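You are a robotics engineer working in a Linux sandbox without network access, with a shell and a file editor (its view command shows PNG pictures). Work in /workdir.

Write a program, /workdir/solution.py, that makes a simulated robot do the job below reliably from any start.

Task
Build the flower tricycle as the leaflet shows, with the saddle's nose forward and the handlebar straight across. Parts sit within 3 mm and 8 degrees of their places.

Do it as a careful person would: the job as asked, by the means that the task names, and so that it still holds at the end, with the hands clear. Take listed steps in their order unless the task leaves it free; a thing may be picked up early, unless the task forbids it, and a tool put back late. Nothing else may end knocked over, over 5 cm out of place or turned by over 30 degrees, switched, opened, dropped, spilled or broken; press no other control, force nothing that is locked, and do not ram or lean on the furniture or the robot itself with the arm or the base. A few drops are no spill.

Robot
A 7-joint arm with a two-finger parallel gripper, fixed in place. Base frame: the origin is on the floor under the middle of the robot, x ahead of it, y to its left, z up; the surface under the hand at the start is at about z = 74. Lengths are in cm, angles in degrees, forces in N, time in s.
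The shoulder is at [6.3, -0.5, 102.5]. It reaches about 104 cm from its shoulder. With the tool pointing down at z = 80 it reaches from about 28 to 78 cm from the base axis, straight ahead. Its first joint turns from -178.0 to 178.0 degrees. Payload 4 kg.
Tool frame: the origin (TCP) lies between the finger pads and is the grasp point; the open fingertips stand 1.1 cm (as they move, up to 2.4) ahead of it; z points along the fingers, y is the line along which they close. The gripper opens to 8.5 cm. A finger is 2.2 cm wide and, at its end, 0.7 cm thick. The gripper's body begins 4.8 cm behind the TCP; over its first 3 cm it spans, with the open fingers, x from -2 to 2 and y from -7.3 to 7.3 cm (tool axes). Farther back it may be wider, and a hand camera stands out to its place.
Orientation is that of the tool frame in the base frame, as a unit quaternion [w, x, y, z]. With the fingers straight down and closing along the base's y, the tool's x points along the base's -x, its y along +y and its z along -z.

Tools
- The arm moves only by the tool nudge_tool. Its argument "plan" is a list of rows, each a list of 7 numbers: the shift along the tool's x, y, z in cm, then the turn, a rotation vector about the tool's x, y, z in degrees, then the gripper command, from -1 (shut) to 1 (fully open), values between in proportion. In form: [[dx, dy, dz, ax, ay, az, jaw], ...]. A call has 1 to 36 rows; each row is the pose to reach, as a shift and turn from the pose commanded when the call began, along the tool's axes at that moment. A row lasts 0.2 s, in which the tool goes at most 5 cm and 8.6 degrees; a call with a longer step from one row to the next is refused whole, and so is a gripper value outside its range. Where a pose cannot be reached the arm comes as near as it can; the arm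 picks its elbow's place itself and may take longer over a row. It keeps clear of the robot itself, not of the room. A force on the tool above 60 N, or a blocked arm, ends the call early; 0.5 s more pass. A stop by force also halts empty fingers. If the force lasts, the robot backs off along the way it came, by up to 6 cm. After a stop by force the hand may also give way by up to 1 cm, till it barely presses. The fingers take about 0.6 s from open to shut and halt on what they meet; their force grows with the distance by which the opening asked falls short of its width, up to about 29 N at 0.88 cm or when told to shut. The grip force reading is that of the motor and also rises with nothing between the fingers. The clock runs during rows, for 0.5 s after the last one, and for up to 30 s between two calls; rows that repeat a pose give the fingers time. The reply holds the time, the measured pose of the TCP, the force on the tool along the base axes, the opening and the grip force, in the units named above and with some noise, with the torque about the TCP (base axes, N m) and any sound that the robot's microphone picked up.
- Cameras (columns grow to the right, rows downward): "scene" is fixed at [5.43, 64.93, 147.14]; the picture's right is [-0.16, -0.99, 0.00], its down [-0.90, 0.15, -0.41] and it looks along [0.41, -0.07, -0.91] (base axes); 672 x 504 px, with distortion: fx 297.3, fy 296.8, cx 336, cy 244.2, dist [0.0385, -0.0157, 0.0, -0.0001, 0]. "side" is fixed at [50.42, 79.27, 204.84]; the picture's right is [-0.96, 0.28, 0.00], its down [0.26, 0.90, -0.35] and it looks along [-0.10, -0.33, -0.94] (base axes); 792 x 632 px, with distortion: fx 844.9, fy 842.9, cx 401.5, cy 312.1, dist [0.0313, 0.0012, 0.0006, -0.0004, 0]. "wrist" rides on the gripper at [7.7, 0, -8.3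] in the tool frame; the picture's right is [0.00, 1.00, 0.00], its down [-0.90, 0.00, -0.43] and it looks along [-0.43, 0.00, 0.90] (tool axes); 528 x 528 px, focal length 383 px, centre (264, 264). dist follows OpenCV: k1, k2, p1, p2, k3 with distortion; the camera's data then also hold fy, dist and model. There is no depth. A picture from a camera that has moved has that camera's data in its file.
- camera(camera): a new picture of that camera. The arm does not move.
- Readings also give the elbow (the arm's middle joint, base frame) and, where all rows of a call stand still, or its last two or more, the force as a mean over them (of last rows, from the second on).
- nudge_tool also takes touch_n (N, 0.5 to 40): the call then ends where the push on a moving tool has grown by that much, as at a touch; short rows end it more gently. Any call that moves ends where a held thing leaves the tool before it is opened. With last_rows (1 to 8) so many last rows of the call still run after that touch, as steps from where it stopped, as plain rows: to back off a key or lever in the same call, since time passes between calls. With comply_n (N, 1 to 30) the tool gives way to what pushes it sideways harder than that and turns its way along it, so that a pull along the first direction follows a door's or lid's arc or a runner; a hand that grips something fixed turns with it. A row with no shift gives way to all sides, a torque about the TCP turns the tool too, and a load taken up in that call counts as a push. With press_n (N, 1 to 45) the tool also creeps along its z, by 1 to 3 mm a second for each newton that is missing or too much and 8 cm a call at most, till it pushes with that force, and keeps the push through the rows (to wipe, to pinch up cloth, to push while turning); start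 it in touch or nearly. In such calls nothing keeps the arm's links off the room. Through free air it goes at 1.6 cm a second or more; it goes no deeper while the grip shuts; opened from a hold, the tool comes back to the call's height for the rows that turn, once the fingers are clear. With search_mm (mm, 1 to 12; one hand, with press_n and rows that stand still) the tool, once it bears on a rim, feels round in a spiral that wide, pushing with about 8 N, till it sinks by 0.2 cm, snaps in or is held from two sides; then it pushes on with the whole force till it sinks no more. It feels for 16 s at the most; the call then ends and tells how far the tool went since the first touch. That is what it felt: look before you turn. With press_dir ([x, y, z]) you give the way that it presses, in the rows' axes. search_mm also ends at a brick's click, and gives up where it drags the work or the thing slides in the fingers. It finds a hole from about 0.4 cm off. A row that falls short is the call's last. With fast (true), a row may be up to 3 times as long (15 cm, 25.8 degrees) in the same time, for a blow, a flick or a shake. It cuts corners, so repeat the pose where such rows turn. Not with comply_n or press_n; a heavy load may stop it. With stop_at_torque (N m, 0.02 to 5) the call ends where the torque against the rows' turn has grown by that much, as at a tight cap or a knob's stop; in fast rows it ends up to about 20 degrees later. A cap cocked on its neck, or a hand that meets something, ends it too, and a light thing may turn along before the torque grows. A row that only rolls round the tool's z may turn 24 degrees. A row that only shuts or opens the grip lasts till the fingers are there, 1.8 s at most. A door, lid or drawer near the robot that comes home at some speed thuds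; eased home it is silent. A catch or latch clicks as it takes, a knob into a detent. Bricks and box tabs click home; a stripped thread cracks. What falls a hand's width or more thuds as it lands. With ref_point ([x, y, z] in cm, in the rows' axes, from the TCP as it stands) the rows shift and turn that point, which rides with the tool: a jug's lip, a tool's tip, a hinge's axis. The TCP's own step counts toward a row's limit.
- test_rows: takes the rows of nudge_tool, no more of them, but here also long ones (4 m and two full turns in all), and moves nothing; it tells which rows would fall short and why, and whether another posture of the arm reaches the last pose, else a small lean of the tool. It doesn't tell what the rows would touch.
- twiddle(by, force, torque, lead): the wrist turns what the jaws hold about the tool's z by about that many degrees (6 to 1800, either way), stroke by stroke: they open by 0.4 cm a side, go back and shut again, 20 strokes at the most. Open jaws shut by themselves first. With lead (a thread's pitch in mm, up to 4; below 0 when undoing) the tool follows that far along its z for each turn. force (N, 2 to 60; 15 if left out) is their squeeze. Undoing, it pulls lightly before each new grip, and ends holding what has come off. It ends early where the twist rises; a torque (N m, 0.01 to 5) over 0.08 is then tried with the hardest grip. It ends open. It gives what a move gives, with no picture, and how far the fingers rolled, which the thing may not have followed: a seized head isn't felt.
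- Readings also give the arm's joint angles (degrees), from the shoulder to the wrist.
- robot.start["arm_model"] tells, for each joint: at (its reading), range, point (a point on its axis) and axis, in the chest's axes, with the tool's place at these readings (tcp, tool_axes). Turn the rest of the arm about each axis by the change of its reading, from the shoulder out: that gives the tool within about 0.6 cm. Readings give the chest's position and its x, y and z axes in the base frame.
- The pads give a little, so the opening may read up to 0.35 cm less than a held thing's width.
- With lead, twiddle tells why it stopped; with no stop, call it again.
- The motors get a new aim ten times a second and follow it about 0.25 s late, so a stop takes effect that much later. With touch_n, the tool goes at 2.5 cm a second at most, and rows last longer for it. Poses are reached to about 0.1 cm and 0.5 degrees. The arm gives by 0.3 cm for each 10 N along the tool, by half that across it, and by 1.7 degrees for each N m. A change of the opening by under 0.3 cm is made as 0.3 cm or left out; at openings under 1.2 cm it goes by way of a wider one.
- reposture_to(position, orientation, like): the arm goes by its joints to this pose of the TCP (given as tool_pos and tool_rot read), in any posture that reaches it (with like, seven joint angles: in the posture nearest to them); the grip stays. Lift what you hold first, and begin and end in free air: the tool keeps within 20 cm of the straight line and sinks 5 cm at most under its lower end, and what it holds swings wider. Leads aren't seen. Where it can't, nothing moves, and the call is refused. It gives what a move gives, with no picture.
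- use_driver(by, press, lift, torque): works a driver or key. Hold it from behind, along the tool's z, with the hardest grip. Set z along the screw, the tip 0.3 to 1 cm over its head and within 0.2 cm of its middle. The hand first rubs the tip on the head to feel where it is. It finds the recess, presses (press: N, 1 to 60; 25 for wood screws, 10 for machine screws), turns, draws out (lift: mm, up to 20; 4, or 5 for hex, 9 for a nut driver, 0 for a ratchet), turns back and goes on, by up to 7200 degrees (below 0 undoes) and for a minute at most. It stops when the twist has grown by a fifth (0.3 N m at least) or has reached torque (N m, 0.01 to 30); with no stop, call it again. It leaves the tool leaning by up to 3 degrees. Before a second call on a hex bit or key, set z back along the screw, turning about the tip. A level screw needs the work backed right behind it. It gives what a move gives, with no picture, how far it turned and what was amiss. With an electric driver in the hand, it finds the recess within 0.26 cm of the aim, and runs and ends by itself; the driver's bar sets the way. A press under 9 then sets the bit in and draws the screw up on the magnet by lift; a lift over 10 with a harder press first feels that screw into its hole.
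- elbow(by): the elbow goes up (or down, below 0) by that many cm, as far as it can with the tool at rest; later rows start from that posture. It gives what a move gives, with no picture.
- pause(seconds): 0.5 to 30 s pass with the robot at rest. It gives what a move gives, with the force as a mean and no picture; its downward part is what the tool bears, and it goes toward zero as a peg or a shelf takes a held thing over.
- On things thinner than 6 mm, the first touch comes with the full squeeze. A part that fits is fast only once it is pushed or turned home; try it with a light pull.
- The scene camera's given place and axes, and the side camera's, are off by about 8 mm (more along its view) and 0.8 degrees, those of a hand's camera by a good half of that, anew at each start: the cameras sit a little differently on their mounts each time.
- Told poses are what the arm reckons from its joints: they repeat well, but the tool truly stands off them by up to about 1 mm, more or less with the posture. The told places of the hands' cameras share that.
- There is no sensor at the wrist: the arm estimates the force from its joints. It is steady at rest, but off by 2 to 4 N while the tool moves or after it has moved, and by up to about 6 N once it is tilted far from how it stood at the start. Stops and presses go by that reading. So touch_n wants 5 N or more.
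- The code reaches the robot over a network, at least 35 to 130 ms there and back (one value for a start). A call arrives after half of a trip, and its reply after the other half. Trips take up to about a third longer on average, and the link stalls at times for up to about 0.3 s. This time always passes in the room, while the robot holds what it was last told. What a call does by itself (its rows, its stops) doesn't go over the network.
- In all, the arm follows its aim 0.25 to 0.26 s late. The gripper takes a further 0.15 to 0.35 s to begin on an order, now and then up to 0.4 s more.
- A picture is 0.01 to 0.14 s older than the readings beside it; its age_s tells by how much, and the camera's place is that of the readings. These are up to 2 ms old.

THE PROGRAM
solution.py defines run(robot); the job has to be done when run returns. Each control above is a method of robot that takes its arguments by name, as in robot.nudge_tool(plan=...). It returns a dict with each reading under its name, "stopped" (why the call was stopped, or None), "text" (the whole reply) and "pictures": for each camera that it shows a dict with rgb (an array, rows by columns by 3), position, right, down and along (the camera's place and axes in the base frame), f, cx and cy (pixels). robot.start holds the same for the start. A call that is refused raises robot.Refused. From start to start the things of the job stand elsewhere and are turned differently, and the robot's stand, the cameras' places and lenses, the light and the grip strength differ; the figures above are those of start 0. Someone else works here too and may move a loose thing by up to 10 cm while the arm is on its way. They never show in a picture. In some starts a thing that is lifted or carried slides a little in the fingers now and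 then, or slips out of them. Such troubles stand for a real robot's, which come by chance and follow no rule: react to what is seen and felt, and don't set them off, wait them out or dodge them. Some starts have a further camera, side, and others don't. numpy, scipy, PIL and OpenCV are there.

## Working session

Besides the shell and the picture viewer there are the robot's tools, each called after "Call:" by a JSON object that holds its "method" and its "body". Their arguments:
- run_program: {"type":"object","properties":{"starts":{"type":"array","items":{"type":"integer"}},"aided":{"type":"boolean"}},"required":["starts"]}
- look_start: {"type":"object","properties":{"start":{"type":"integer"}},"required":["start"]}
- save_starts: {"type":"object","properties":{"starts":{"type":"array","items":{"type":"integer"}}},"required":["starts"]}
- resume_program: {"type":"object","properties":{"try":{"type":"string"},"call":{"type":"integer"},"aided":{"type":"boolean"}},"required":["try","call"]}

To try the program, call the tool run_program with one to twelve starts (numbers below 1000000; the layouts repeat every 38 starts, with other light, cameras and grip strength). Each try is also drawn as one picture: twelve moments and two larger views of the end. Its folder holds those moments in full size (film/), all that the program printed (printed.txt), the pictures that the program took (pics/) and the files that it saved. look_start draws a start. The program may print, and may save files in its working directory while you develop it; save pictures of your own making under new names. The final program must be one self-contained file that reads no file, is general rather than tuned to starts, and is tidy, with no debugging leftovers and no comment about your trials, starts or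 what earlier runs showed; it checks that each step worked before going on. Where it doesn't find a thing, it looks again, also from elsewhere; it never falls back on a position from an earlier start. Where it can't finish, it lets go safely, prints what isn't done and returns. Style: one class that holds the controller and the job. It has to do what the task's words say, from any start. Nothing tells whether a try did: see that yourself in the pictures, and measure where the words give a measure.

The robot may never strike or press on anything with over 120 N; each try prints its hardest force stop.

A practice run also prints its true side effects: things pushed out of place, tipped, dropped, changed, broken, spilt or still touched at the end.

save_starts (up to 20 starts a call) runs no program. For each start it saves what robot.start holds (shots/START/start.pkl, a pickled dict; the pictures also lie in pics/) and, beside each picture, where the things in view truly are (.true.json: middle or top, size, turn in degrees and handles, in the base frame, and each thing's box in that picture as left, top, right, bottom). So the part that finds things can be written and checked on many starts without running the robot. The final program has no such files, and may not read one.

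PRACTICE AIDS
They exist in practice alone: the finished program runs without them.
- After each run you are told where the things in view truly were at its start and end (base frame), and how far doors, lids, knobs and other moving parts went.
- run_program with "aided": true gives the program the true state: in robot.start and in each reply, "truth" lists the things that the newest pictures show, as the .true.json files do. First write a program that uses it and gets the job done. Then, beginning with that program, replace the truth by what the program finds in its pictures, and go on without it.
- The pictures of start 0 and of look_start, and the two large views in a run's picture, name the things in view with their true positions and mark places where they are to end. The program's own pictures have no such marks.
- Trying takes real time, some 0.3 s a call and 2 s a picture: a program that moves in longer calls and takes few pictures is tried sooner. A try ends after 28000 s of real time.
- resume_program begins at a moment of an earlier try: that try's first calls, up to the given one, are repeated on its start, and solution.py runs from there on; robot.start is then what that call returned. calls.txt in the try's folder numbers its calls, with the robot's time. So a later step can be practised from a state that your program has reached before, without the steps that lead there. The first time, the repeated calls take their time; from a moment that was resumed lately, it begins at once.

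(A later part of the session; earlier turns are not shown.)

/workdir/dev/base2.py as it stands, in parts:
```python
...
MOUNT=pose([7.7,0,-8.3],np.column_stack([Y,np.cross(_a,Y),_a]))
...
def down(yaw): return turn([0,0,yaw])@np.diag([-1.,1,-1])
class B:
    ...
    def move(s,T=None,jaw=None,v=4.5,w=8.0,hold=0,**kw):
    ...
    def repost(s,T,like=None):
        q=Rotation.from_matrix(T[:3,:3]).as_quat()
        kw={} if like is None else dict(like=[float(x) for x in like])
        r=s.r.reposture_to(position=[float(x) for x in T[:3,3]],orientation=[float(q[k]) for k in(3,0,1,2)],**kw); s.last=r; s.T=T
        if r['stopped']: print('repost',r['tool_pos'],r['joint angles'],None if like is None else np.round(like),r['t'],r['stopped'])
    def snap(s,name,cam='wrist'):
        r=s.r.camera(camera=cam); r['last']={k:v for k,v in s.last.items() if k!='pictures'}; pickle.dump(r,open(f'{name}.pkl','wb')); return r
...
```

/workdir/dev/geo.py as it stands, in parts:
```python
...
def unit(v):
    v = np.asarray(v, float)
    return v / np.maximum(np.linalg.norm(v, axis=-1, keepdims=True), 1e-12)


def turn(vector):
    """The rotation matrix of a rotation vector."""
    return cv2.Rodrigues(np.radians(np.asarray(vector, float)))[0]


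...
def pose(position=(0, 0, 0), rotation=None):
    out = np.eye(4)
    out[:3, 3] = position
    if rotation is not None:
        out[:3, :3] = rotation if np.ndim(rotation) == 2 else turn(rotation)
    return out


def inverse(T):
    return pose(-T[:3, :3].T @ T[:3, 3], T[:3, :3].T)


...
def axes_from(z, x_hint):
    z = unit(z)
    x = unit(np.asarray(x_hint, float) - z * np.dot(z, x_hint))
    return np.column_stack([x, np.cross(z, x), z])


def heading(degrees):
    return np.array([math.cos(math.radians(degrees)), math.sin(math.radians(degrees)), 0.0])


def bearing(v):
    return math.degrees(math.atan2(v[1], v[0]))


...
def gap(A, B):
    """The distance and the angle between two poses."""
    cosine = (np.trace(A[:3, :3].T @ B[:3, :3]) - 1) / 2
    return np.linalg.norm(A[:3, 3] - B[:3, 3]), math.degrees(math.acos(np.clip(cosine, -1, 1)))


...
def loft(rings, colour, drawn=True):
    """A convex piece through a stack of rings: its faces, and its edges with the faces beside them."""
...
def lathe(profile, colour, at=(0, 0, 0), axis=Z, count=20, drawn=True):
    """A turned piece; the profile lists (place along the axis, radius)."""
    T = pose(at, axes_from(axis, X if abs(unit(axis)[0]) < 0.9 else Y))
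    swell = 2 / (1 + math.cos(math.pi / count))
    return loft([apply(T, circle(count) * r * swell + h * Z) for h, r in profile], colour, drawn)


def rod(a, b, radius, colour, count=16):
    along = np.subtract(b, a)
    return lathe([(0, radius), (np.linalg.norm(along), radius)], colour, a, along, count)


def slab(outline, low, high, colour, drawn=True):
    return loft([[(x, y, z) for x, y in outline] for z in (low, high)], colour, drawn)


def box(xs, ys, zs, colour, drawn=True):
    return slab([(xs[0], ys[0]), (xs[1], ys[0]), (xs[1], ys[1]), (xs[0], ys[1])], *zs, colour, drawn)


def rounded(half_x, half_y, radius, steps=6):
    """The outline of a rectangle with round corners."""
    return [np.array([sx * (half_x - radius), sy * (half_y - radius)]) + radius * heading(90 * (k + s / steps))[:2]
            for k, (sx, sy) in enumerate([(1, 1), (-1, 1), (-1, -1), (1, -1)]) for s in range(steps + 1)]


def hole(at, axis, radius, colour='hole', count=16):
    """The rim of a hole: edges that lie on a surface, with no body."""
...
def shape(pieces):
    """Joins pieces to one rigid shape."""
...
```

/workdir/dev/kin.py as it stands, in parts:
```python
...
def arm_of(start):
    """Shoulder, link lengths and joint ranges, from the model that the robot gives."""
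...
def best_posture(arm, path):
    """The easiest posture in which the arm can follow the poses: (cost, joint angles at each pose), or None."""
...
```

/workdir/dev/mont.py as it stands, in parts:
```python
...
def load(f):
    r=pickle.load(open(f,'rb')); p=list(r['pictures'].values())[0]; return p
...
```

View /workdir/pics/a.png

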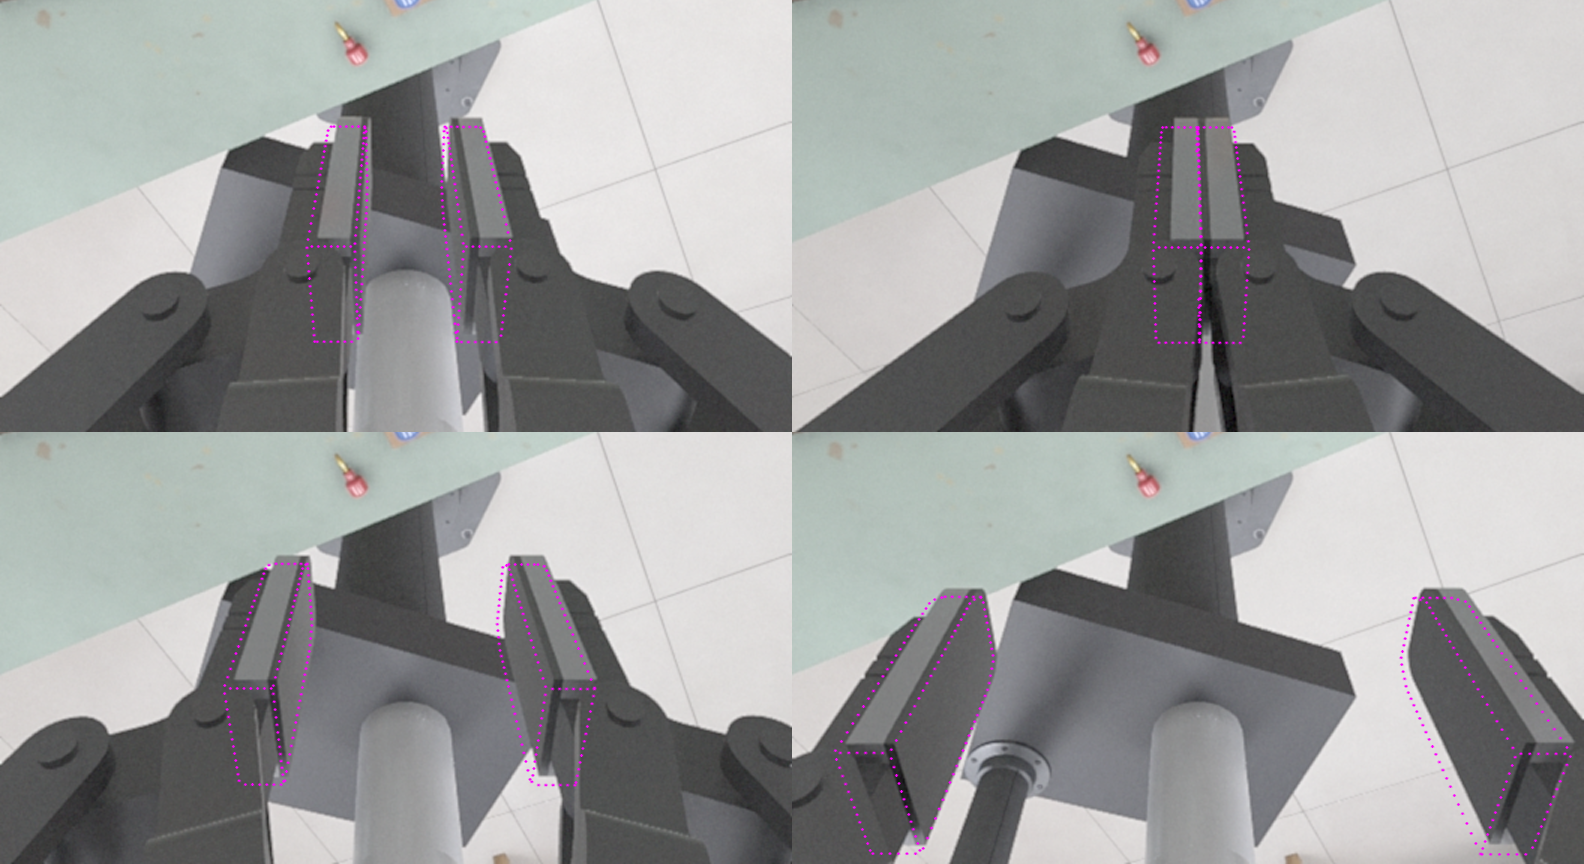

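```bash
cd /workdir; sed -i '1s/\.split("if __name__")\[0\]/.rsplit("if __name__",1)[0]/' dev/cal_fing2.py; time python3 dev/cal_fing2.py
```

```text
L 6 n 26475 med 1.97; L 5 n 26411 med 0.301; L 4 n 26430 med 0.271; L 3 n 26473 med 0.259; L 2 n 26501 med 0.249; L 2 n 26533 med 0.246; 
hx=1.207(0.09), y0=0.157, y1=0.662, z0=-3.751(0.08), z1=-0.347(0.12), ws=1.006, zs=-0.003
e1Dx=-0.061, e1Dy=0.230, e1Dz=-0.181, e1Da=0.145, e1Db=-0.278, e1Dc=0.386(0.05), e1Fx=41.904, e1Fy=1.355, e1Fz=73.961, e1Fw=-83.238(0.06)
  true mount [ 7.45   0.129 -8.603] [ 0.14  -0.3    0.386]
  dev [0.019 0.017 0.012]
e2Dx=-0.083, e2Dy=-0.279, e2Dz=0.331, e2Da=0.164(0.04), e2Db=-0.309(0.06), e2Dc=-0.211(0.06), e2Fx=46.382, e2Fy=45.079, e2Fz=73.997, e2Fw=-49.638(0.08)
  true mount [ 7.873  0.103 -7.936] [ 0.204 -0.327 -0.218]
  dev [0.005 0.009 0.007]
e8Dx=-0.518, e8Dy=-0.158, e8Dz=0.337, e8Da=0.332(0.04), e8Db=-0.184(0.08), e8Dc=0.143(0.10), e8Fx=34.245, e8Fy=33.654, e8Fz=73.990, e8Fw=-45.835(0.13)
  true mount [ 7.548 -0.348 -7.968] [ 0.291 -0.23   0.202]
  dev [0.012 0.009 0.005]
e9Dx=-0.430, e9Dy=-0.153, e9Dz=0.168, e9Da=0.349(0.05), e9Db=0.344(0.07), e9Dc=-0.046(0.06), e9Fx=32.825, e9Fy=43.542, e9Fz=74.009, e9Fw=-57.941(0.10)
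  true mount [ 7.872 -0.376 -8.107] [ 0.434  0.398 -0.101]
  dev [0.014 0.019 0.006]
f0 0.31; f2 0.36; f3 0.29; f0 0.62; f1 0.43; f2 0.49; f0 0.4; f1 0.44; f4 0.39; jaw-0.3 0.17; jaw-0.6 0.23; jaw-0.8 0.2; jaw-1 0.72; jaw0.5 0.14; jaw0 0.15; jaw1 0.37; 
real	0m7.028s
user	0m10.011s
sys	0m0.553s
```

```bash
cd /workdir; cat >> dev/kin.py <<'E'


def tool_at(arm, joints):
    """The tool's pose and the elbow's place for these joint angles."""
    q = np.asarray(joints, float)
    upper = turn(Z * q[0]) @ turn(Y * q[1]) @ turn(-Z * q[2])
    fore = upper @ turn(Y * q[3])
    hand = fore @ turn(-Z * q[4]) @ turn(Y * q[5]) @ turn(-Z * q[6])
    elbow = arm.shoulder + arm.upper * upper[:, 2]
    return pose(elbow + arm.fore * fore[:, 2] + arm.hand * hand[:, 2], hand * [-1, -1, 1]), elbow


def tool_of(reading):
    w, x, y, z = reading['tool_rot']
    return pose(reading['tool_pos'], Rotation.from_quat([x, y, z, w]).as_matrix())


def fingertip(opening):
    """How far the fingertips stand ahead of the TCP; the fingers swing on links."""
    return math.sqrt(5.75 ** 2 - (opening / 2 - 0.55) ** 2) - 3.3


def hand_boxes(narrow, wide):
    """Boxes [low, high] in the tool frame that hold the hand while it opens from narrow to wide."""
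    tip, root = fingertip(narrow), fingertip(wide)
    inner, outer = narrow / 2, wide / 2
    finger = [[(-1.1, inner, root - 3.75), (1.1, outer + 0.7, tip)],
              [(-0.9, inner + 0.7, root - 3.75), (0.9, outer + 1.35, tip - 0.6)],
              [(-1.5, inner, root - 4.4), (1.5, outer + 1.8, tip - 3.7)],
              [(-2.0, max(inner - 1.5, 0), root - 5.8), (2.0, outer + 3.3, tip - 4.3)],
              [(-2.0, max(inner - 3.0, 0), -9.6), (2.0, min(outer + 6.2, 7.4), tip - 5.7)]]
    mirrored = [[(a[0], -b[1], a[2]), (b[0], -a[1], b[2])] for a, b in finger]
    body = [[(-2, -3, -8), (2, 3, -4.7)], [(-4.2, -4.2, -26), (4.2, 4.2, -7.8)], [(-7, -7, -36), (7, 7, -26)],
            [(-6, -2.2, -12), (-3, 2.2, -7.8)], [(3, -1.8, -12.5), (10, 1.8, -7.5)], [(3, -4.9, -17), (8.8, 4.9, -13.8)]]
    return np.array(finger + mirrored + body)


def corners_of(boxes):
    picks = np.array([[(k >> axis) & 1 for axis in range(3)] for k in range(8)])
    return np.where(picks, boxes[:, 1:], boxes[:, :1]).reshape(-1, 3)


def distance_to(boxes, points):
    """The distance from each box to the nearest of the points."""
    if not len(points):
        return np.full(len(boxes), 99.0)
    outside = np.maximum(np.maximum(boxes[:, :1] - points, points - boxes[:, 1:]), 0)
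    return np.sqrt((outside ** 2).sum(-1).min(1))
E
cat > dev/models.py <<'E'


# ---------------------------------------------------------------- the kit (each part's z is along its peg or axis)

def peg(length, radius, tip, colour, drawn=True):
    return lathe([(-length, tip), (-length + 1.9 * (radius - tip), radius), (0, radius)], colour, drawn=drawn)


def knob(low, high, radius, below, above, colour, **placing):
    """A cylinder with rounded edges."""
    return lathe([(low, radius - below), (low + 0.3 * below, radius - 0.3 * below), (low + below, radius),
                  (high - above, radius), (high - 0.3 * above, radius - 0.3 * above), (high, radius - above)],
                 colour, **placing)


REAR, FRONT, SEAT, HEAD = (-8.81, 0, 6.13), (8.72, 0, 6.02), (-2.0, 0, 10.8), (2.8, 0, 13.0)
BOARD, PLATFORM, PEG_Y, PIN_Y, HUB_Y, EYE_Y = 1.4, 7.9, 1.95, 7.61, 5.55, 2.6
HOLDER_TOP, BLOCK_TOP, RACK_PITCH, RACK_AXIS, REST_AXIS = 3.4, 2.4, 6.5, 5.1, 2.1
BLOCK_HOLES = {'pin': [(-5.6, -3.6), (0.0, -3.6)], 'rose': [(-6.0, 4.0), (0.0, 4.0)], 'saddle': [(6.0, -3.6)],
               'handlebar': [(6.8, 4.0)]}


def frame_pieces():
    rear, front = np.array(REAR), np.array(FRONT)
    fork = np.array([HEAD[0], 0, 9.26])
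    pieces = [slab(rounded(13.97, 6.75, 2.15), 0, BOARD, 'walnut'),
              lathe([(-8.6, 0.33), (-8.2, 0.5), (8.2, 0.5), (8.6, 0.33)], 'wood', rear, Y),
              rod(rear - 3.86 * Y, rear + 3.86 * Y, 0.77, 'gold'), rod((REAR[0], 0, BOARD), rear, 0.5, 'gold'),
              box((REAR[0] - 2, REAR[0] + 2), (-3.5, 3.5), (PLATFORM - 0.3, PLATFORM), 'pale'),
              rod((SEAT[0], 0, BOARD), SEAT, 0.68, 'gold'), hole(SEAT, Z, 0.365),
              rod((HEAD[0], 0, 8.7), HEAD, 0.68, 'gold'), hole(HEAD, Z, 0.365),
              rod(rear, (SEAT[0], 0, 6.2), 0.5, 'gold'), rod((SEAT[0], 0, 6.2), (HEAD[0], 0, 9.64), 0.5, 'gold'),
              rod(fork - 2.6 * Y, fork + 2.6 * Y, 0.47, 'gold'),
              rod(front - 1.7 * Y, front - EYE_Y * Y, 1.12, 'gold', 24),
              rod(front + 1.7 * Y, front + 3.15 * Y, 1.12, 'gold', 24)]
    for side in (-1, 1):
        stud = np.array([REAR[0], side * PEG_Y, PLATFORM])
        pieces += [rod(stud, stud + Z, 0.32, 'wood'), hole(rear + [0, side * PIN_Y, 0.48], Z, 0.2),
                   rod(fork + side * 2.155 * Y, front + [-0.7, side * 2.155, 0.4], 0.395, 'gold'),
                   box(FRONT[0] + side * 2.81 + np.array([-0.45, 0.45]), (-1.36, 1.36), (BOARD, 2.0), 'walnut')]
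    return pieces


def saddle_pieces():
    def outline(inset):
        arcs = [((1.9, 0.28), 0.27, 0, 71.5), ((-1.115, 0.68), 0.845, 71.5, 180),
                ((-1.115, -0.68), 0.845, 180, 288.5), ((1.9, -0.28), 0.27, 288.5, 360)]
        return [np.array(centre) + (radius - inset) * heading(a)[:2]
                for centre, radius, first, last in arcs for a in np.linspace(first, last, 5)]
    seat = [[(*p, z) for p in outline(inset)] for z, inset in [(0.65, 0.13), (0.78, 0), (1.62, 0), (1.76, 0.13)]]
    return [peg(2.0, 0.346, 0.22, 'wood'), lathe([(0, 0.605), (0.65, 0.605)], 'gold'), loft(seat, 'black')]


def wheel_pieces():
    rim = lathe([(-0.69, 4.38), (-0.57, 4.49), (0.57, 4.49), (0.69, 4.38)], 'brown', count=48)
    faces = [lathe([(0.6, 3.76), (0.73, 3.76)], 'paper', axis=side * Z, count=32) for side in (-1, 1)]
    return [rim, *faces, lathe([(-1.59, 1.0), (1.59, 1.0)], 'wood'), hole(1.59 * Z, Z, 0.56), hole(-1.59 * Z, -Z, 0.56)]


def rack_pieces():
    pieces = [box((-4.5, 4.5), (-9, 9), (0, 0.6), 'wood')]
    for k in (-1, 0, 1):
        pieces += [box((-3.3, 3.3), k * RACK_PITCH + side * np.array([0.78, 1.3]), (0.6, 2.0), 'wood', False)
                   for side in (-1, 1)]
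    return pieces


def rest_pieces():
    """The axle's rest; the axle lies along x with the inner face of its head at x = 1.15."""
    pieces = [box((-4, 4), (-2, 2), (0, 0.3), 'wood'), box((1.8, 2.5), (-1.6, 1.6), (0.3, 1.1), 'wood', False),
              box((-2.95, -2.25), (-1.6, 1.6), (0.3, 1.6), 'wood', False)]
    return pieces + [box((x, x + 0.6), (side * 0.55, side * 1.05), (0.3, 2.2), 'wood', False)
                     for x in (-0.05, -3.55) for side in (-1, 1)]


def leaflet_pieces():
    """The leaflet leans back along its y."""
    sheet = [[(-21, y, z), (21, y, z), (21, y + 0.2, z), (-21, y + 0.2, z)] for y, z in [(-9.65, 0), (3.8, 26.5)]]
    prop = [[(-15, a, z), (15, a, z), (15, b, z), (-15, b, z)] for a, b, z in [(-8, 9.65, 0), (0.5, 1.0, 19)]]
    return [loft(sheet, 'paper'), loft(prop, 'paper', False)]


def finger_shape(opening):
    """What the hand's camera sees of the fingers."""
    return shape([box(*b.T, 'black', False) for b in hand_boxes(opening, opening)[:10]])


def strip_shape(opening):
    """The light strips on the edges of the finger pads, on which the hand's camera is checked."""
    tip = fingertip(opening)
    return shape([box((1.09, 1.1), side * (opening / 2 + np.array([0.17, 0.68])), (tip - 3.63, tip - 0.2), 'any')
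                  for side in (-1, 1)])


def surface_of(body, spacing):
    """Points spread over the outside of a shape, with their normals and colours; each stands for spacing squared."""
    chance = np.random.default_rng(0)
    points, normals, colours = [], [], []
    for piece in body.pieces:
        if not len(piece.quads):
            continue
        a, b, c, d, normal = piece.quads.transpose(1, 0, 2)
        ends = np.cumsum(np.linalg.norm(np.cross(d - a, c - b), axis=1) / 2) / spacing ** 2
        k = np.searchsorted(ends, np.arange(0.5, ends[-1]))
        order = np.arange(len(k))[:, None] + chance.integers(1000)
        u, v = order * 0.7548777 % 1, order * 0.5698403 % 1
        first, second = (np.linalg.norm(e[k], axis=1, keepdims=True) + 1e-6 for e in (b - a, d - c))
        v = (np.sqrt(first ** 2 + v * (second ** 2 - first ** 2) + 1e-12) - first + 1e-6 * v) / (second - first + 1e-6)
        v = np.clip(np.where(np.abs(second - first) < 1e-3, order * 0.5698403 % 1, v), 0, 1)
        points.append((a[k] + u * (b - a)[k]) * (1 - v) + (c[k] + u * (d - c)[k]) * v)
        normals.append(normal[k])
        colours += [piece.colour] * len(k)
    points, normals = np.vstack(points), np.vstack(normals)
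    depth = np.maximum.reduceat((points + 0.01 * normals) @ body.planes[:, :3].T - body.planes[:, 3], body.firsts, axis=1)
    outside = depth.min(1) > 0
    return SimpleNamespace(points=points[outside], normals=normals[outside], colours=np.array(colours)[outside],
                           area=spacing ** 2)


def make_kit():
    caps = [knob(3.16, 4.38, 0.72, 0.1, 0.25, 'white', at=3.39 * Z, axis=side * Y) for side in (-1, 1)]
    kit = {
        'frame': frame_pieces(), 'wheel': wheel_pieces(), 'saddle': saddle_pieces(), 'rack': rack_pieces(),
        'rest': rest_pieces(), 'leaflet': leaflet_pieces(),
        'pin': [peg(1.7, 0.175, 0.06, 'brass'), lathe([(0, 0.405), (0.71, 0.405)], 'red'),
                knob(0.71, 2.29, 0.79, 0.41, 0.31, 'red')],
        'axle': [peg(5.2, 0.503, 0.27, 'wood'), knob(0, 1.87, 0.995, 0.4, 0.3, 'blue')],
        'rose': [peg(2.0, 0.335, 0.19, 'stem'), lathe([(0, 0.6), (0.4, 1.12)], 'stem'),
                 lathe([(0.4, 1.05), (0.6, 1.3), (0.95, 1.57), (1.99, 1.78), (2.4, 0.85)], 'rose')],
        'holder': [slab(rounded(1.93, 3.85, 1.88), 0, HOLDER_TOP - 0.05, 'gold'),
                   slab(rounded(1.75, 3.68, 1.72), HOLDER_TOP - 0.1, HOLDER_TOP, 'moss', False),
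                   hole((0, PEG_Y, HOLDER_TOP), Z, 0.38), hole((0, -PEG_Y, HOLDER_TOP), Z, 0.38)],
        'handlebar': [peg(2.0, 0.346, 0.22, 'wood'), rod((0, 0, 0), 3.39 * Z, 0.595, 'gold'),
                      rod((0, -3.16, 3.39), (0, 3.16, 3.39), 0.585, 'gold'), *caps],
        'block': [box((-10, 10), (-7, 7), (0, BLOCK_TOP), 'pale')] + [
            hole((*at, BLOCK_TOP), Z, 0.2 if kind == 'pin' else 0.38) for kind in BLOCK_HOLES for at in BLOCK_HOLES[kind]]}
    kit = {kind: shape(pieces) for kind, pieces in kit.items()}
    for body in kit.values():
        body.skin = surface_of(body, body.radius / 14)
        body.cloud = np.vstack([surface_of(body, max(0.3, body.radius / 22)).points, body.corners])
    return kit
E
cat > dev/e1.py <<'E'
def run(robot):
    b=B(robot); tr={}
    for t in robot.start['truth']: tr.setdefault(t['name'],[]).append(t)
    az0=bearing(robot.start['tool_pos'])
    azs=[-45,-18,9,36,63,85]
    if az0>25: azs=azs[::-1]
    for az in azs:
        h=heading(az); z=unit(-Z+h*math.tan(math.radians(8)))
        T=pose(h*50+Z*126,axes_from(z,heading(az-90)))@inverse(MOUNT)
        b.repost(T,best_posture(b.arm,[T])[1][0]); r=b.snap(f's{az+100:03d}')
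        for t in r['truth']:
            if 'frame' in t['name']: f=t
    F=np.array(f['centre']); a=bearing(F)
    for k,(yaw,lean,d,j) in enumerate([(-85,0,29,0.5),(0,12,27,0.1),(85,0,29,-0.3)]):
        R=down(a+180+yaw)@turn([0,lean,0]); C=R@MOUNT[:3,:3]
        T=pose(F-d*unit(C[:,2]-0.1*C[:,1]),C)@inverse(MOUNT)
        b.repost(T,best_posture(b.arm,[T])[1][0]); b.move(jaw=j,hold=3); b.snap(f'c{k}')
E
cat dev/geo.py dev/kin.py dev/base2.py dev/e1.py > solution.py; python3 - <<'E'
import pickle,time
exec(open('dev/geo.py').read()+open('dev/kin.py').read()+open('dev/models.py').read()+open('dev/base2.py').read())
t=time.time();K=make_kit();print(time.time()-t,{k:(len(b.skin.points),len(b.cloud),len(b.planes)) for k,b in K.items()})
st=pickle.load(open('shots/2/start.pkl','rb')); a=arm_of(st); print(gap(tool_at(a,st['joint angles'])[0],tool_of(st)))
for az in(-45,85):
    h=heading(az); z=unit(-Z+h*math.tan(math.radians(8)))
    T=pose(h*50+Z*126,axes_from(z,heading(az-90)))@inverse(MOUNT); print(T.round(2),best_posture(a,[T]))
E
```

```text
0.06643533706665039 {'frame': (874, 2798, 360), 'wheel': (1666, 2309, 236), 'saddle': (871, 582, 126), 'rack': (905, 2332, 42), 'rest': (935, 1204, 42), 'leaflet': (1288, 3201, 12), 'pin': (628, 372, 166), 'axle': (473, 531, 144), 'rose': (1136, 617, 146), 'holder': (1331, 1453, 60), 'handlebar': (374, 962, 282), 'block': (942, 2337, 6)}
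(np.float64(1.3359720493211789), 0.016057134039680752)
[[  0.59  -0.71   0.39  34.06]
 [ -0.59  -0.71  -0.39 -34.06]
 [  0.55   0.    -0.83 114.83]
 [  0.     0.     0.     1.  ]] (np.float64(0.0029069226620679132), array([[-5.40116228e+01, -5.51216878e+00, -2.84217094e-14,
         1.02373082e+02, -6.46990621e+00,  5.01317530e+01,
         1.16900713e+01]]))
[[ 7.0000e-02  1.0000e+00  5.0000e-02  4.2000e+00]
 [ 8.3000e-01 -9.0000e-02  5.5000e-01  4.7980e+01]
 [ 5.5000e-01 -0.0000e+00 -8.3000e-01  1.1483e+02]
 [ 0.0000e+00  0.0000e+00  0.0000e+00  1.0000e+00]] (np.float64(0.004393173901803257), array([[ 9.60739344e+01, -1.22826091e-01,  2.27373675e-13,
         9.73407190e+01,  7.95372266e+00,  5.00345611e+01,
        -1.43961046e+01]]))
```

```bash
cd /workdir && ls -la . dev data && cat dev/geo.py dev/kin.py
```

```text
.:
total 52
drwxr-xr-x  8 agent agent  4096 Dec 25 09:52 .
drwxr-xr-x 22 root  root   4096 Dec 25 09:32 ..
drwxr-xr-x  6 agent agent  4096 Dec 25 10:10 data
drwxr-xr-x  2 agent agent  4096 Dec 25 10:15 dev
drwxr-xr-x  2 agent agent  4096 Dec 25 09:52 pics
drwxr-xr-x 10 agent agent  4096 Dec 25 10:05 runs
drwxr-xr-x 40 agent agent  4096 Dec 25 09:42 shots
-rw-r--r--  1 agent agent 18092 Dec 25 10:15 solution.py
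drwxr-xr-x  3 agent agent  4096 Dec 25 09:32 start0

data:
total 36
drwxr-xr-x 6 agent agent 4096 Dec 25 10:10 .
drwxr-xr-x 8 agent agent 4096 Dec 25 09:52 ..
-rw-r--r-- 1 agent agent  782 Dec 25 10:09 DD.pkl
-rw-r--r-- 1 agent agent  782 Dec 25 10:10 DD2.pkl
drwxr-xr-x 2 agent agent 4096 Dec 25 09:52 e1
drwxr-xr-x 2 agent agent 4096 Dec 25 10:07 e2
drwxr-xr-x 2 agent agent 4096 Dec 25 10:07 e8
drwxr-xr-x 2 agent agent 4096 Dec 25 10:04 e9
-rw-r--r-- 1 agent agent 3627 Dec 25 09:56 frame_x.pkl

dev:
total 84
drwxr-xr-x 2 agent agent 4096 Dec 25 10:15 .
drwxr-xr-x 8 agent agent 4096 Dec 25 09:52 ..
-rw-r--r-- 1 agent agent 4934 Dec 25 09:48 base.py
-rw-r--r-- 1 agent agent 3048 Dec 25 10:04 base2.py
-rw-r--r-- 1 agent agent 4248 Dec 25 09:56 cal.py
-rw-r--r-- 1 agent agent 1080 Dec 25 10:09 cal_fing.py
-rw-r--r-- 1 agent agent 2880 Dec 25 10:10 cal_fing2.py
-rw-r--r-- 1 agent agent 2846 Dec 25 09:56 cal_frame.py
-rw-r--r-- 1 agent agent 6530 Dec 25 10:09 cal_parts.py
-rw-r--r-- 1 agent agent  848 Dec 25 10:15 e1.py
-rw-r--r-- 1 agent agent 8579 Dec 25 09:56 geo.py
-rw-r--r-- 1 agent agent 5617 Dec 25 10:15 kin.py
-rw-r--r-- 1 agent agent 8097 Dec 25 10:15 models.py
-rw-r--r-- 1 agent agent  701 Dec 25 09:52 mont.py
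import math
from types import SimpleNamespace

import cv2
import numpy as np
from scipy.spatial.transform import Rotation

X, Y, Z = np.eye(3)


# ---------------------------------------------------------------- poses (4 x 4, cm and degrees)

def unit(v):
    v = np.asarray(v, float)
    return v / np.maximum(np.linalg.norm(v, axis=-1, keepdims=True), 1e-12)


def turn(vector):
    """The rotation matrix of a rotation vector."""
    return cv2.Rodrigues(np.radians(np.asarray(vector, float)))[0]


def turn_of(matrix):
    """The rotation vector of a rotation matrix."""
    return np.degrees(Rotation.from_matrix(matrix[:3, :3]).as_rotvec())


def pose(position=(0, 0, 0), rotation=None):
    out = np.eye(4)
    out[:3, 3] = position
    if rotation is not None:
        out[:3, :3] = rotation if np.ndim(rotation) == 2 else turn(rotation)
    return out


def inverse(T):
    return pose(-T[:3, :3].T @ T[:3, 3], T[:3, :3].T)


def apply(T, points):
    return np.asarray(points, float) @ T[:3, :3].T + T[:3, 3]


def shifted(T, by):
    return pose(T[:3, 3] + by, T[:3, :3])


def axes_from(z, x_hint):
    z = unit(z)
    x = unit(np.asarray(x_hint, float) - z * np.dot(z, x_hint))
    return np.column_stack([x, np.cross(z, x), z])


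def heading(degrees):
    return np.array([math.cos(math.radians(degrees)), math.sin(math.radians(degrees)), 0.0])


def bearing(v):
    return math.degrees(math.atan2(v[1], v[0]))


def angle(a, b):
    return math.degrees(math.acos(np.clip(np.dot(unit(a), unit(b)), -1, 1)))


def gap(A, B):
    """The distance and the angle between two poses."""
    cosine = (np.trace(A[:3, :3].T @ B[:3, :3]) - 1) / 2
    return np.linalg.norm(A[:3, 3] - B[:3, 3]), math.degrees(math.acos(np.clip(cosine, -1, 1)))


def between(A, B, share):
    return pose(A[:3, 3] + share * (B[:3, 3] - A[:3, 3]), A[:3, :3] @ turn(share * turn_of(inverse(A) @ B)))


# ---------------------------------------------------------------- shapes made of convex pieces

def loft(rings, colour, drawn=True):
    """A convex piece through a stack of rings: its faces, and its edges with the faces beside them."""
    rings = np.asarray(rings, float)
    after = np.roll(rings, -1, 1)
    count = rings.shape[1]
    side = unit(np.cross(after[1:] - rings[:-1], rings[1:] - after[:-1]))
    caps = [unit(np.cross(rings[k], after[k]).sum(0)) for k in (0, -1)]
    normals = np.concatenate([np.tile(caps[0], (1, count, 1)), side, np.tile(caps[1], (1, count, 1))])
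    anchors = np.concatenate([rings[:1], rings])
    normals *= np.sign(((anchors - rings.mean((0, 1))) * normals).sum(-1))[..., None]
    edges = np.concatenate([
        np.stack([rings, after, normals[:-1], normals[1:]], 2).reshape(-1, 4, 3),
        np.stack([rings[:-1], rings[1:], np.roll(normals[1:-1], 1, 1), normals[1:-1]], 2).reshape(-1, 4, 3)])
    planes = np.concatenate([normals, (normals * anchors).sum(-1, keepdims=True)], -1)
    planes = np.vstack([planes[0, :1], planes[1:-1].reshape(-1, 4), planes[-1, :1]])
    hubs = [np.tile(rings[k].mean(0), (1, count, 1)) for k in (0, -1)]
    closed = np.concatenate([hubs[0], rings, hubs[1]])
    onward = np.roll(closed, -1, 1)
    quads = np.stack([closed[:-1], onward[:-1], closed[1:], onward[1:], normals], 2).reshape(-1, 5, 3)
    return SimpleNamespace(edges=edges if drawn else edges[:0], planes=planes, quads=quads, colour=colour,
                           crease=((edges[:, 2] * edges[:, 3]).sum(1) < 0.6)[:len(edges) * drawn])


def circle(count):
    angles = np.arange(count) * 2 * np.pi / count
    return np.column_stack([np.cos(angles), np.sin(angles), np.zeros(count)])


def lathe(profile, colour, at=(0, 0, 0), axis=Z, count=20, drawn=True):
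    """A turned piece; the profile lists (place along the axis, radius)."""
    T = pose(at, axes_from(axis, X if abs(unit(axis)[0]) < 0.9 else Y))
    swell = 2 / (1 + math.cos(math.pi / count))
    return loft([apply(T, circle(count) * r * swell + h * Z) for h, r in profile], colour, drawn)


def rod(a, b, radius, colour, count=16):
    along = np.subtract(b, a)
    return lathe([(0, radius), (np.linalg.norm(along), radius)], colour, a, along, count)


def slab(outline, low, high, colour, drawn=True):
    return loft([[(x, y, z) for x, y in outline] for z in (low, high)], colour, drawn)


def box(xs, ys, zs, colour, drawn=True):
    return slab([(xs[0], ys[0]), (xs[1], ys[0]), (xs[1], ys[1]), (xs[0], ys[1])], *zs, colour, drawn)


def rounded(half_x, half_y, radius, steps=6):
    """The outline of a rectangle with round corners."""
    return [np.array([sx * (half_x - radius), sy * (half_y - radius)]) + radius * heading(90 * (k + s / steps))[:2]
            for k, (sx, sy) in enumerate([(1, 1), (-1, 1), (-1, -1), (1, -1)]) for s in range(steps + 1)]


def hole(at, axis, radius, colour='hole', count=16):
    """The rim of a hole: edges that lie on a surface, with no body."""
    T = pose(at, axes_from(axis, X if abs(unit(axis)[0]) < 0.9 else Y))
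    rim = apply(T, circle(count) * radius)
    normal = np.tile(T[:3, 2], (count, 1))
    return SimpleNamespace(edges=np.stack([rim, np.roll(rim, -1, 0), normal, normal], 1), planes=np.zeros((0, 4)),
                           quads=np.zeros((0, 5, 3)), colour=colour, crease=np.ones(count, bool))


def shape(pieces):
    """Joins pieces to one rigid shape."""
    solids = [p for p in pieces if len(p.planes)]
    corners = np.vstack([p.quads[:, :4].reshape(-1, 3) for p in solids])
    middle = (corners.min(0) + corners.max(0)) / 2
    return SimpleNamespace(
        pieces=pieces, corners=np.unique(corners.round(3), axis=0), middle=middle,
        radius=np.linalg.norm(corners - middle, axis=1).max(),
        edges=np.concatenate([p.edges for p in pieces]), crease=np.concatenate([p.crease for p in pieces]),
        piece_of=np.concatenate([np.full(len(p.edges), k) for k, p in enumerate(pieces)]),
        centres=np.array([p.edges[:, :2].mean((0, 1)) if len(p.edges) else middle for p in pieces]),
        planes=np.vstack([p.planes for p in solids]).astype(np.float32),
        firsts=np.cumsum([0] + [len(p.planes) for p in solids[:-1]]))


def hidden(body, points, eye, skin=0.03):
    """Which points the shape hides from the eye (all in the shape's frame)."""
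    out = np.zeros(len(points), bool)
    rays = unit(points - eye)
    to_middle = body.middle - eye
    near = to_middle @ to_middle - (rays @ to_middle) ** 2 < body.radius ** 2
    if near.any():
        normals, offsets = body.planes[:, :3], body.planes[:, 3] - np.float32(skin)
        slope = (points[near] - eye).astype(np.float32) @ normals.T
        slope[slope == 0] = 1e-9
        meet = (offsets - normals @ eye.astype(np.float32)) / slope
        enter = np.maximum.reduceat(np.where(slope < 0, meet, 0), body.firsts, axis=1)
        leave = np.minimum.reduceat(np.where(slope > 0, meet, 1), body.firsts, axis=1)
        out[near] = (np.maximum(enter, 0) < np.minimum(leave, 1)).any(1)
    return out


def outline_of(body, eye, step):
    """Evenly spaced points on the edges that the eye sees: (edge, share along it, point, direction)."""
    a, b, left, right = body.edges.transpose(1, 0, 2)
    to_eye = eye - a
    faces = (left * to_eye).sum(1) > 0, (right * to_eye).sum(1) > 0
    shown = np.flatnonzero((faces[0] != faces[1]) | (body.crease & (faces[0] | faces[1])))
    lengths = np.linalg.norm(np.cross(unit(to_eye[shown]), unit(eye - b[shown])), axis=1) / step
    ends = np.cumsum(lengths)
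    marks = np.arange(0.5, ends[-1]) if len(ends) else np.zeros(0)
    which = np.searchsorted(ends, marks)
    edge, share = shown[which], 1 - (ends[which] - marks) / lengths[which]
    points = a[edge] + share[:, None] * (b[edge] - a[edge])
    seen = ~hidden(body, points, eye)
    return edge[seen], share[seen], points[seen], unit(b[edge] - a[edge])[seen]


# ---------------------------------------------------------------- pictures

def project(view, points):
    """Pixels of points given in the camera's frame."""
    flat = points[..., :2] / np.maximum(points[..., 2:], 1e-3)
    if view.dist is not None:
        square = np.minimum((flat ** 2).sum(-1, keepdims=True), 3.0)
        flat = flat * (1 + view.dist[0] * square + view.dist[1] * square ** 2)
    return flat * view.focal + view.centre


def sample(image, pixels):
    pixels = np.asarray(pixels, np.float32)
    return cv2.remap(image, pixels[..., 0], pixels[..., 1], cv2.INTER_LINEAR, borderMode=cv2.BORDER_REPLICATE)


def inside(view, pixels, border=3):
    return ((pixels > border) & (pixels < np.array(view.rgb.shape[1::-1]) - 1 - border)).all(-1)


# ---------------------------------------------------------------- the arm

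def euler_zyz(M):
    """Both sets of angles (a, b, c) with M = Rz(a) Ry(b) Rz(c)."""
    one = np.degrees(np.stack([np.arctan2(M[..., 1, 2], M[..., 0, 2]), np.arccos(np.clip(M[..., 2, 2], -1, 1)),
                               np.arctan2(M[..., 2, 1], -M[..., 2, 0])], -1))
    return one, (one * [1, -1, 1] + [360, 180, 360]) % 360 - 180


def arm_of(start):
    """Shoulder, link lengths and joint ranges, from the model that the robot gives."""
    model = start['arm_model']
    points = np.array(model['point']) @ np.array(start['chest axes']) + start['chest position']
    tcp = np.array(model['tcp']) @ np.array(start['chest axes']) + start['chest position']
    shoulder = np.array([*points[0, :2], points[1, 2]])
    return SimpleNamespace(shoulder=shoulder, upper=np.linalg.norm(points[3] - points[1]),
                           fore=np.linalg.norm(points[5] - points[3]), hand=np.linalg.norm(tcp - points[5]),
                           limits=np.array(model['range']))


def postures(arm, T, swivels):
    """Joint angles [swivel, wrist branch, joint], elbows and wrist for a tool pose; None out of reach."""
    wrist = T[:3, 3] - arm.hand * T[:3, 2]
    reach = np.linalg.norm(wrist - arm.shoulder)
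    if not 20 < reach < arm.upper + arm.fore - 0.3:
        return None
    line = (wrist - arm.shoulder) / reach
    along = (arm.upper ** 2 - arm.fore ** 2 + reach ** 2) / (2 * reach)
    up = unit(Z - line * line[2])
    swing = np.radians(swivels)[:, None]
    out = up * np.cos(swing) + np.cross(line, up) * np.sin(swing)
    elbows = arm.shoulder + along * line + math.sqrt(arm.upper ** 2 - along ** 2) * out
    upper, fore = (elbows - arm.shoulder) / arm.upper, (wrist - elbows) / arm.fore
    hinge = unit(np.cross(upper, fore))
    first, second = euler_zyz(np.stack([np.cross(hinge, upper), hinge, upper], -1))
    shoulder = np.where(np.abs(first[:, 2:]) < 110, first, second) * [1, 1, -1]
    bend = np.degrees(np.arccos((upper * fore).sum(1, keepdims=True)))
    rest = np.stack([np.cross(hinge, fore), hinge, fore], 1) @ T[:3, :3] * [-1, -1, 1]
    joints = np.stack([np.hstack([shoulder, bend, w * [-1, 1, -1]]) for w in euler_zyz(rest)], 1)
    return joints, elbows, wrist


def best_posture(arm, path):
    """The easiest posture in which the arm can follow the poses: (cost, joint angles at each pose), or None."""
    swivels = np.arange(-60.0, 61, 10)
    found = [postures(arm, T, swivels) for T in path]
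    if any(f is None for f in found):
        return None
    q = np.array([f[0] for f in found])
    room = np.minimum(q - arm.limits[:, 0], arm.limits[:, 1] - q).min(0)
    cost = (np.abs(swivels)[:, None] / 30) ** 2 + (np.maximum(0, 1 - room / [25, 20, 25, 20, 35, 15, 25]) ** 2).sum(-1) * 5
    cost += np.maximum(0, 1 - np.abs(q[..., 5]).min(0) / 25) ** 2 * 4 + (np.abs(q[..., 4]).max(0) / 120) ** 2
    cost += np.maximum(0, 1 - q[..., 3].min(0) / 35) ** 2 * 6
    if len(path) > 1:
        leap = np.abs(np.diff(q, axis=0))[..., 3:].max((0, 3))
        cost += np.where(leap > 70, np.inf, (leap / 50) ** 2)
    cost[room.min(-1) < 4] = np.inf
    cost[np.array([f[1][:, 2] for f in found]).min(0) < arm.shoulder[2] + 3] = np.inf
    k = np.unravel_index(cost.argmin(), cost.shape)
    return (cost[k], q[:, k[0], k[1]]) if np.isfinite(cost[k]) else None


def tool_at(arm, joints):
    """The tool's pose and the elbow's place for these joint angles."""
    q = np.asarray(joints, float)
    upper = turn(Z * q[0]) @ turn(Y * q[1]) @ turn(-Z * q[2])
    fore = upper @ turn(Y * q[3])
    hand = fore @ turn(-Z * q[4]) @ turn(Y * q[5]) @ turn(-Z * q[6])
    elbow = arm.shoulder + arm.upper * upper[:, 2]
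    return pose(elbow + arm.fore * fore[:, 2] + arm.hand * hand[:, 2], hand * [-1, -1, 1]), elbow


def tool_of(reading):
    w, x, y, z = reading['tool_rot']
    return pose(reading['tool_pos'], Rotation.from_quat([x, y, z, w]).as_matrix())


def fingertip(opening):
    """How far the fingertips stand ahead of the TCP; the fingers swing on links."""
    return math.sqrt(5.75 ** 2 - (opening / 2 - 0.55) ** 2) - 3.3


def hand_boxes(narrow, wide):
    """Boxes [low, high] in the tool frame that hold the hand while it opens from narrow to wide."""
    tip, root = fingertip(narrow), fingertip(wide)
    inner, outer = narrow / 2, wide / 2
    finger = [[(-1.1, inner, root - 3.75), (1.1, outer + 0.7, tip)],
              [(-0.9, inner + 0.7, root - 3.75), (0.9, outer + 1.35, tip - 0.6)],
              [(-1.5, inner, root - 4.4), (1.5, outer + 1.8, tip - 3.7)],
              [(-2.0, max(inner - 1.5, 0), root - 5.8), (2.0, outer + 3.3, tip - 4.3)],
              [(-2.0, max(inner - 3.0, 0), -9.6), (2.0, min(outer + 6.2, 7.4), tip - 5.7)]]
    mirrored = [[(a[0], -b[1], a[2]), (b[0], -a[1], b[2])] for a, b in finger]
    body = [[(-2, -3, -8), (2, 3, -4.7)], [(-4.2, -4.2, -26), (4.2, 4.2, -7.8)], [(-7, -7, -36), (7, 7, -26)],
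            [(-6, -2.2, -12), (-3, 2.2, -7.8)], [(3, -1.8, -12.5), (10, 1.8, -7.5)], [(3, -4.9, -17), (8.8, 4.9, -13.8)]]
    return np.array(finger + mirrored + body)


def corners_of(boxes):
    picks = np.array([[(k >> axis) & 1 for axis in range(3)] for k in range(8)])
    return np.where(picks, boxes[:, 1:], boxes[:, :1]).reshape(-1, 3)


def distance_to(boxes, points):
    """The distance from each box to the nearest of the points."""
    if not len(points):
        return np.full(len(boxes), 99.0)
    outside = np.maximum(np.maximum(boxes[:, :1] - points, points - boxes[:, 1:]), 0)
    return np.sqrt((outside ** 2).sum(-1).min(1))
```

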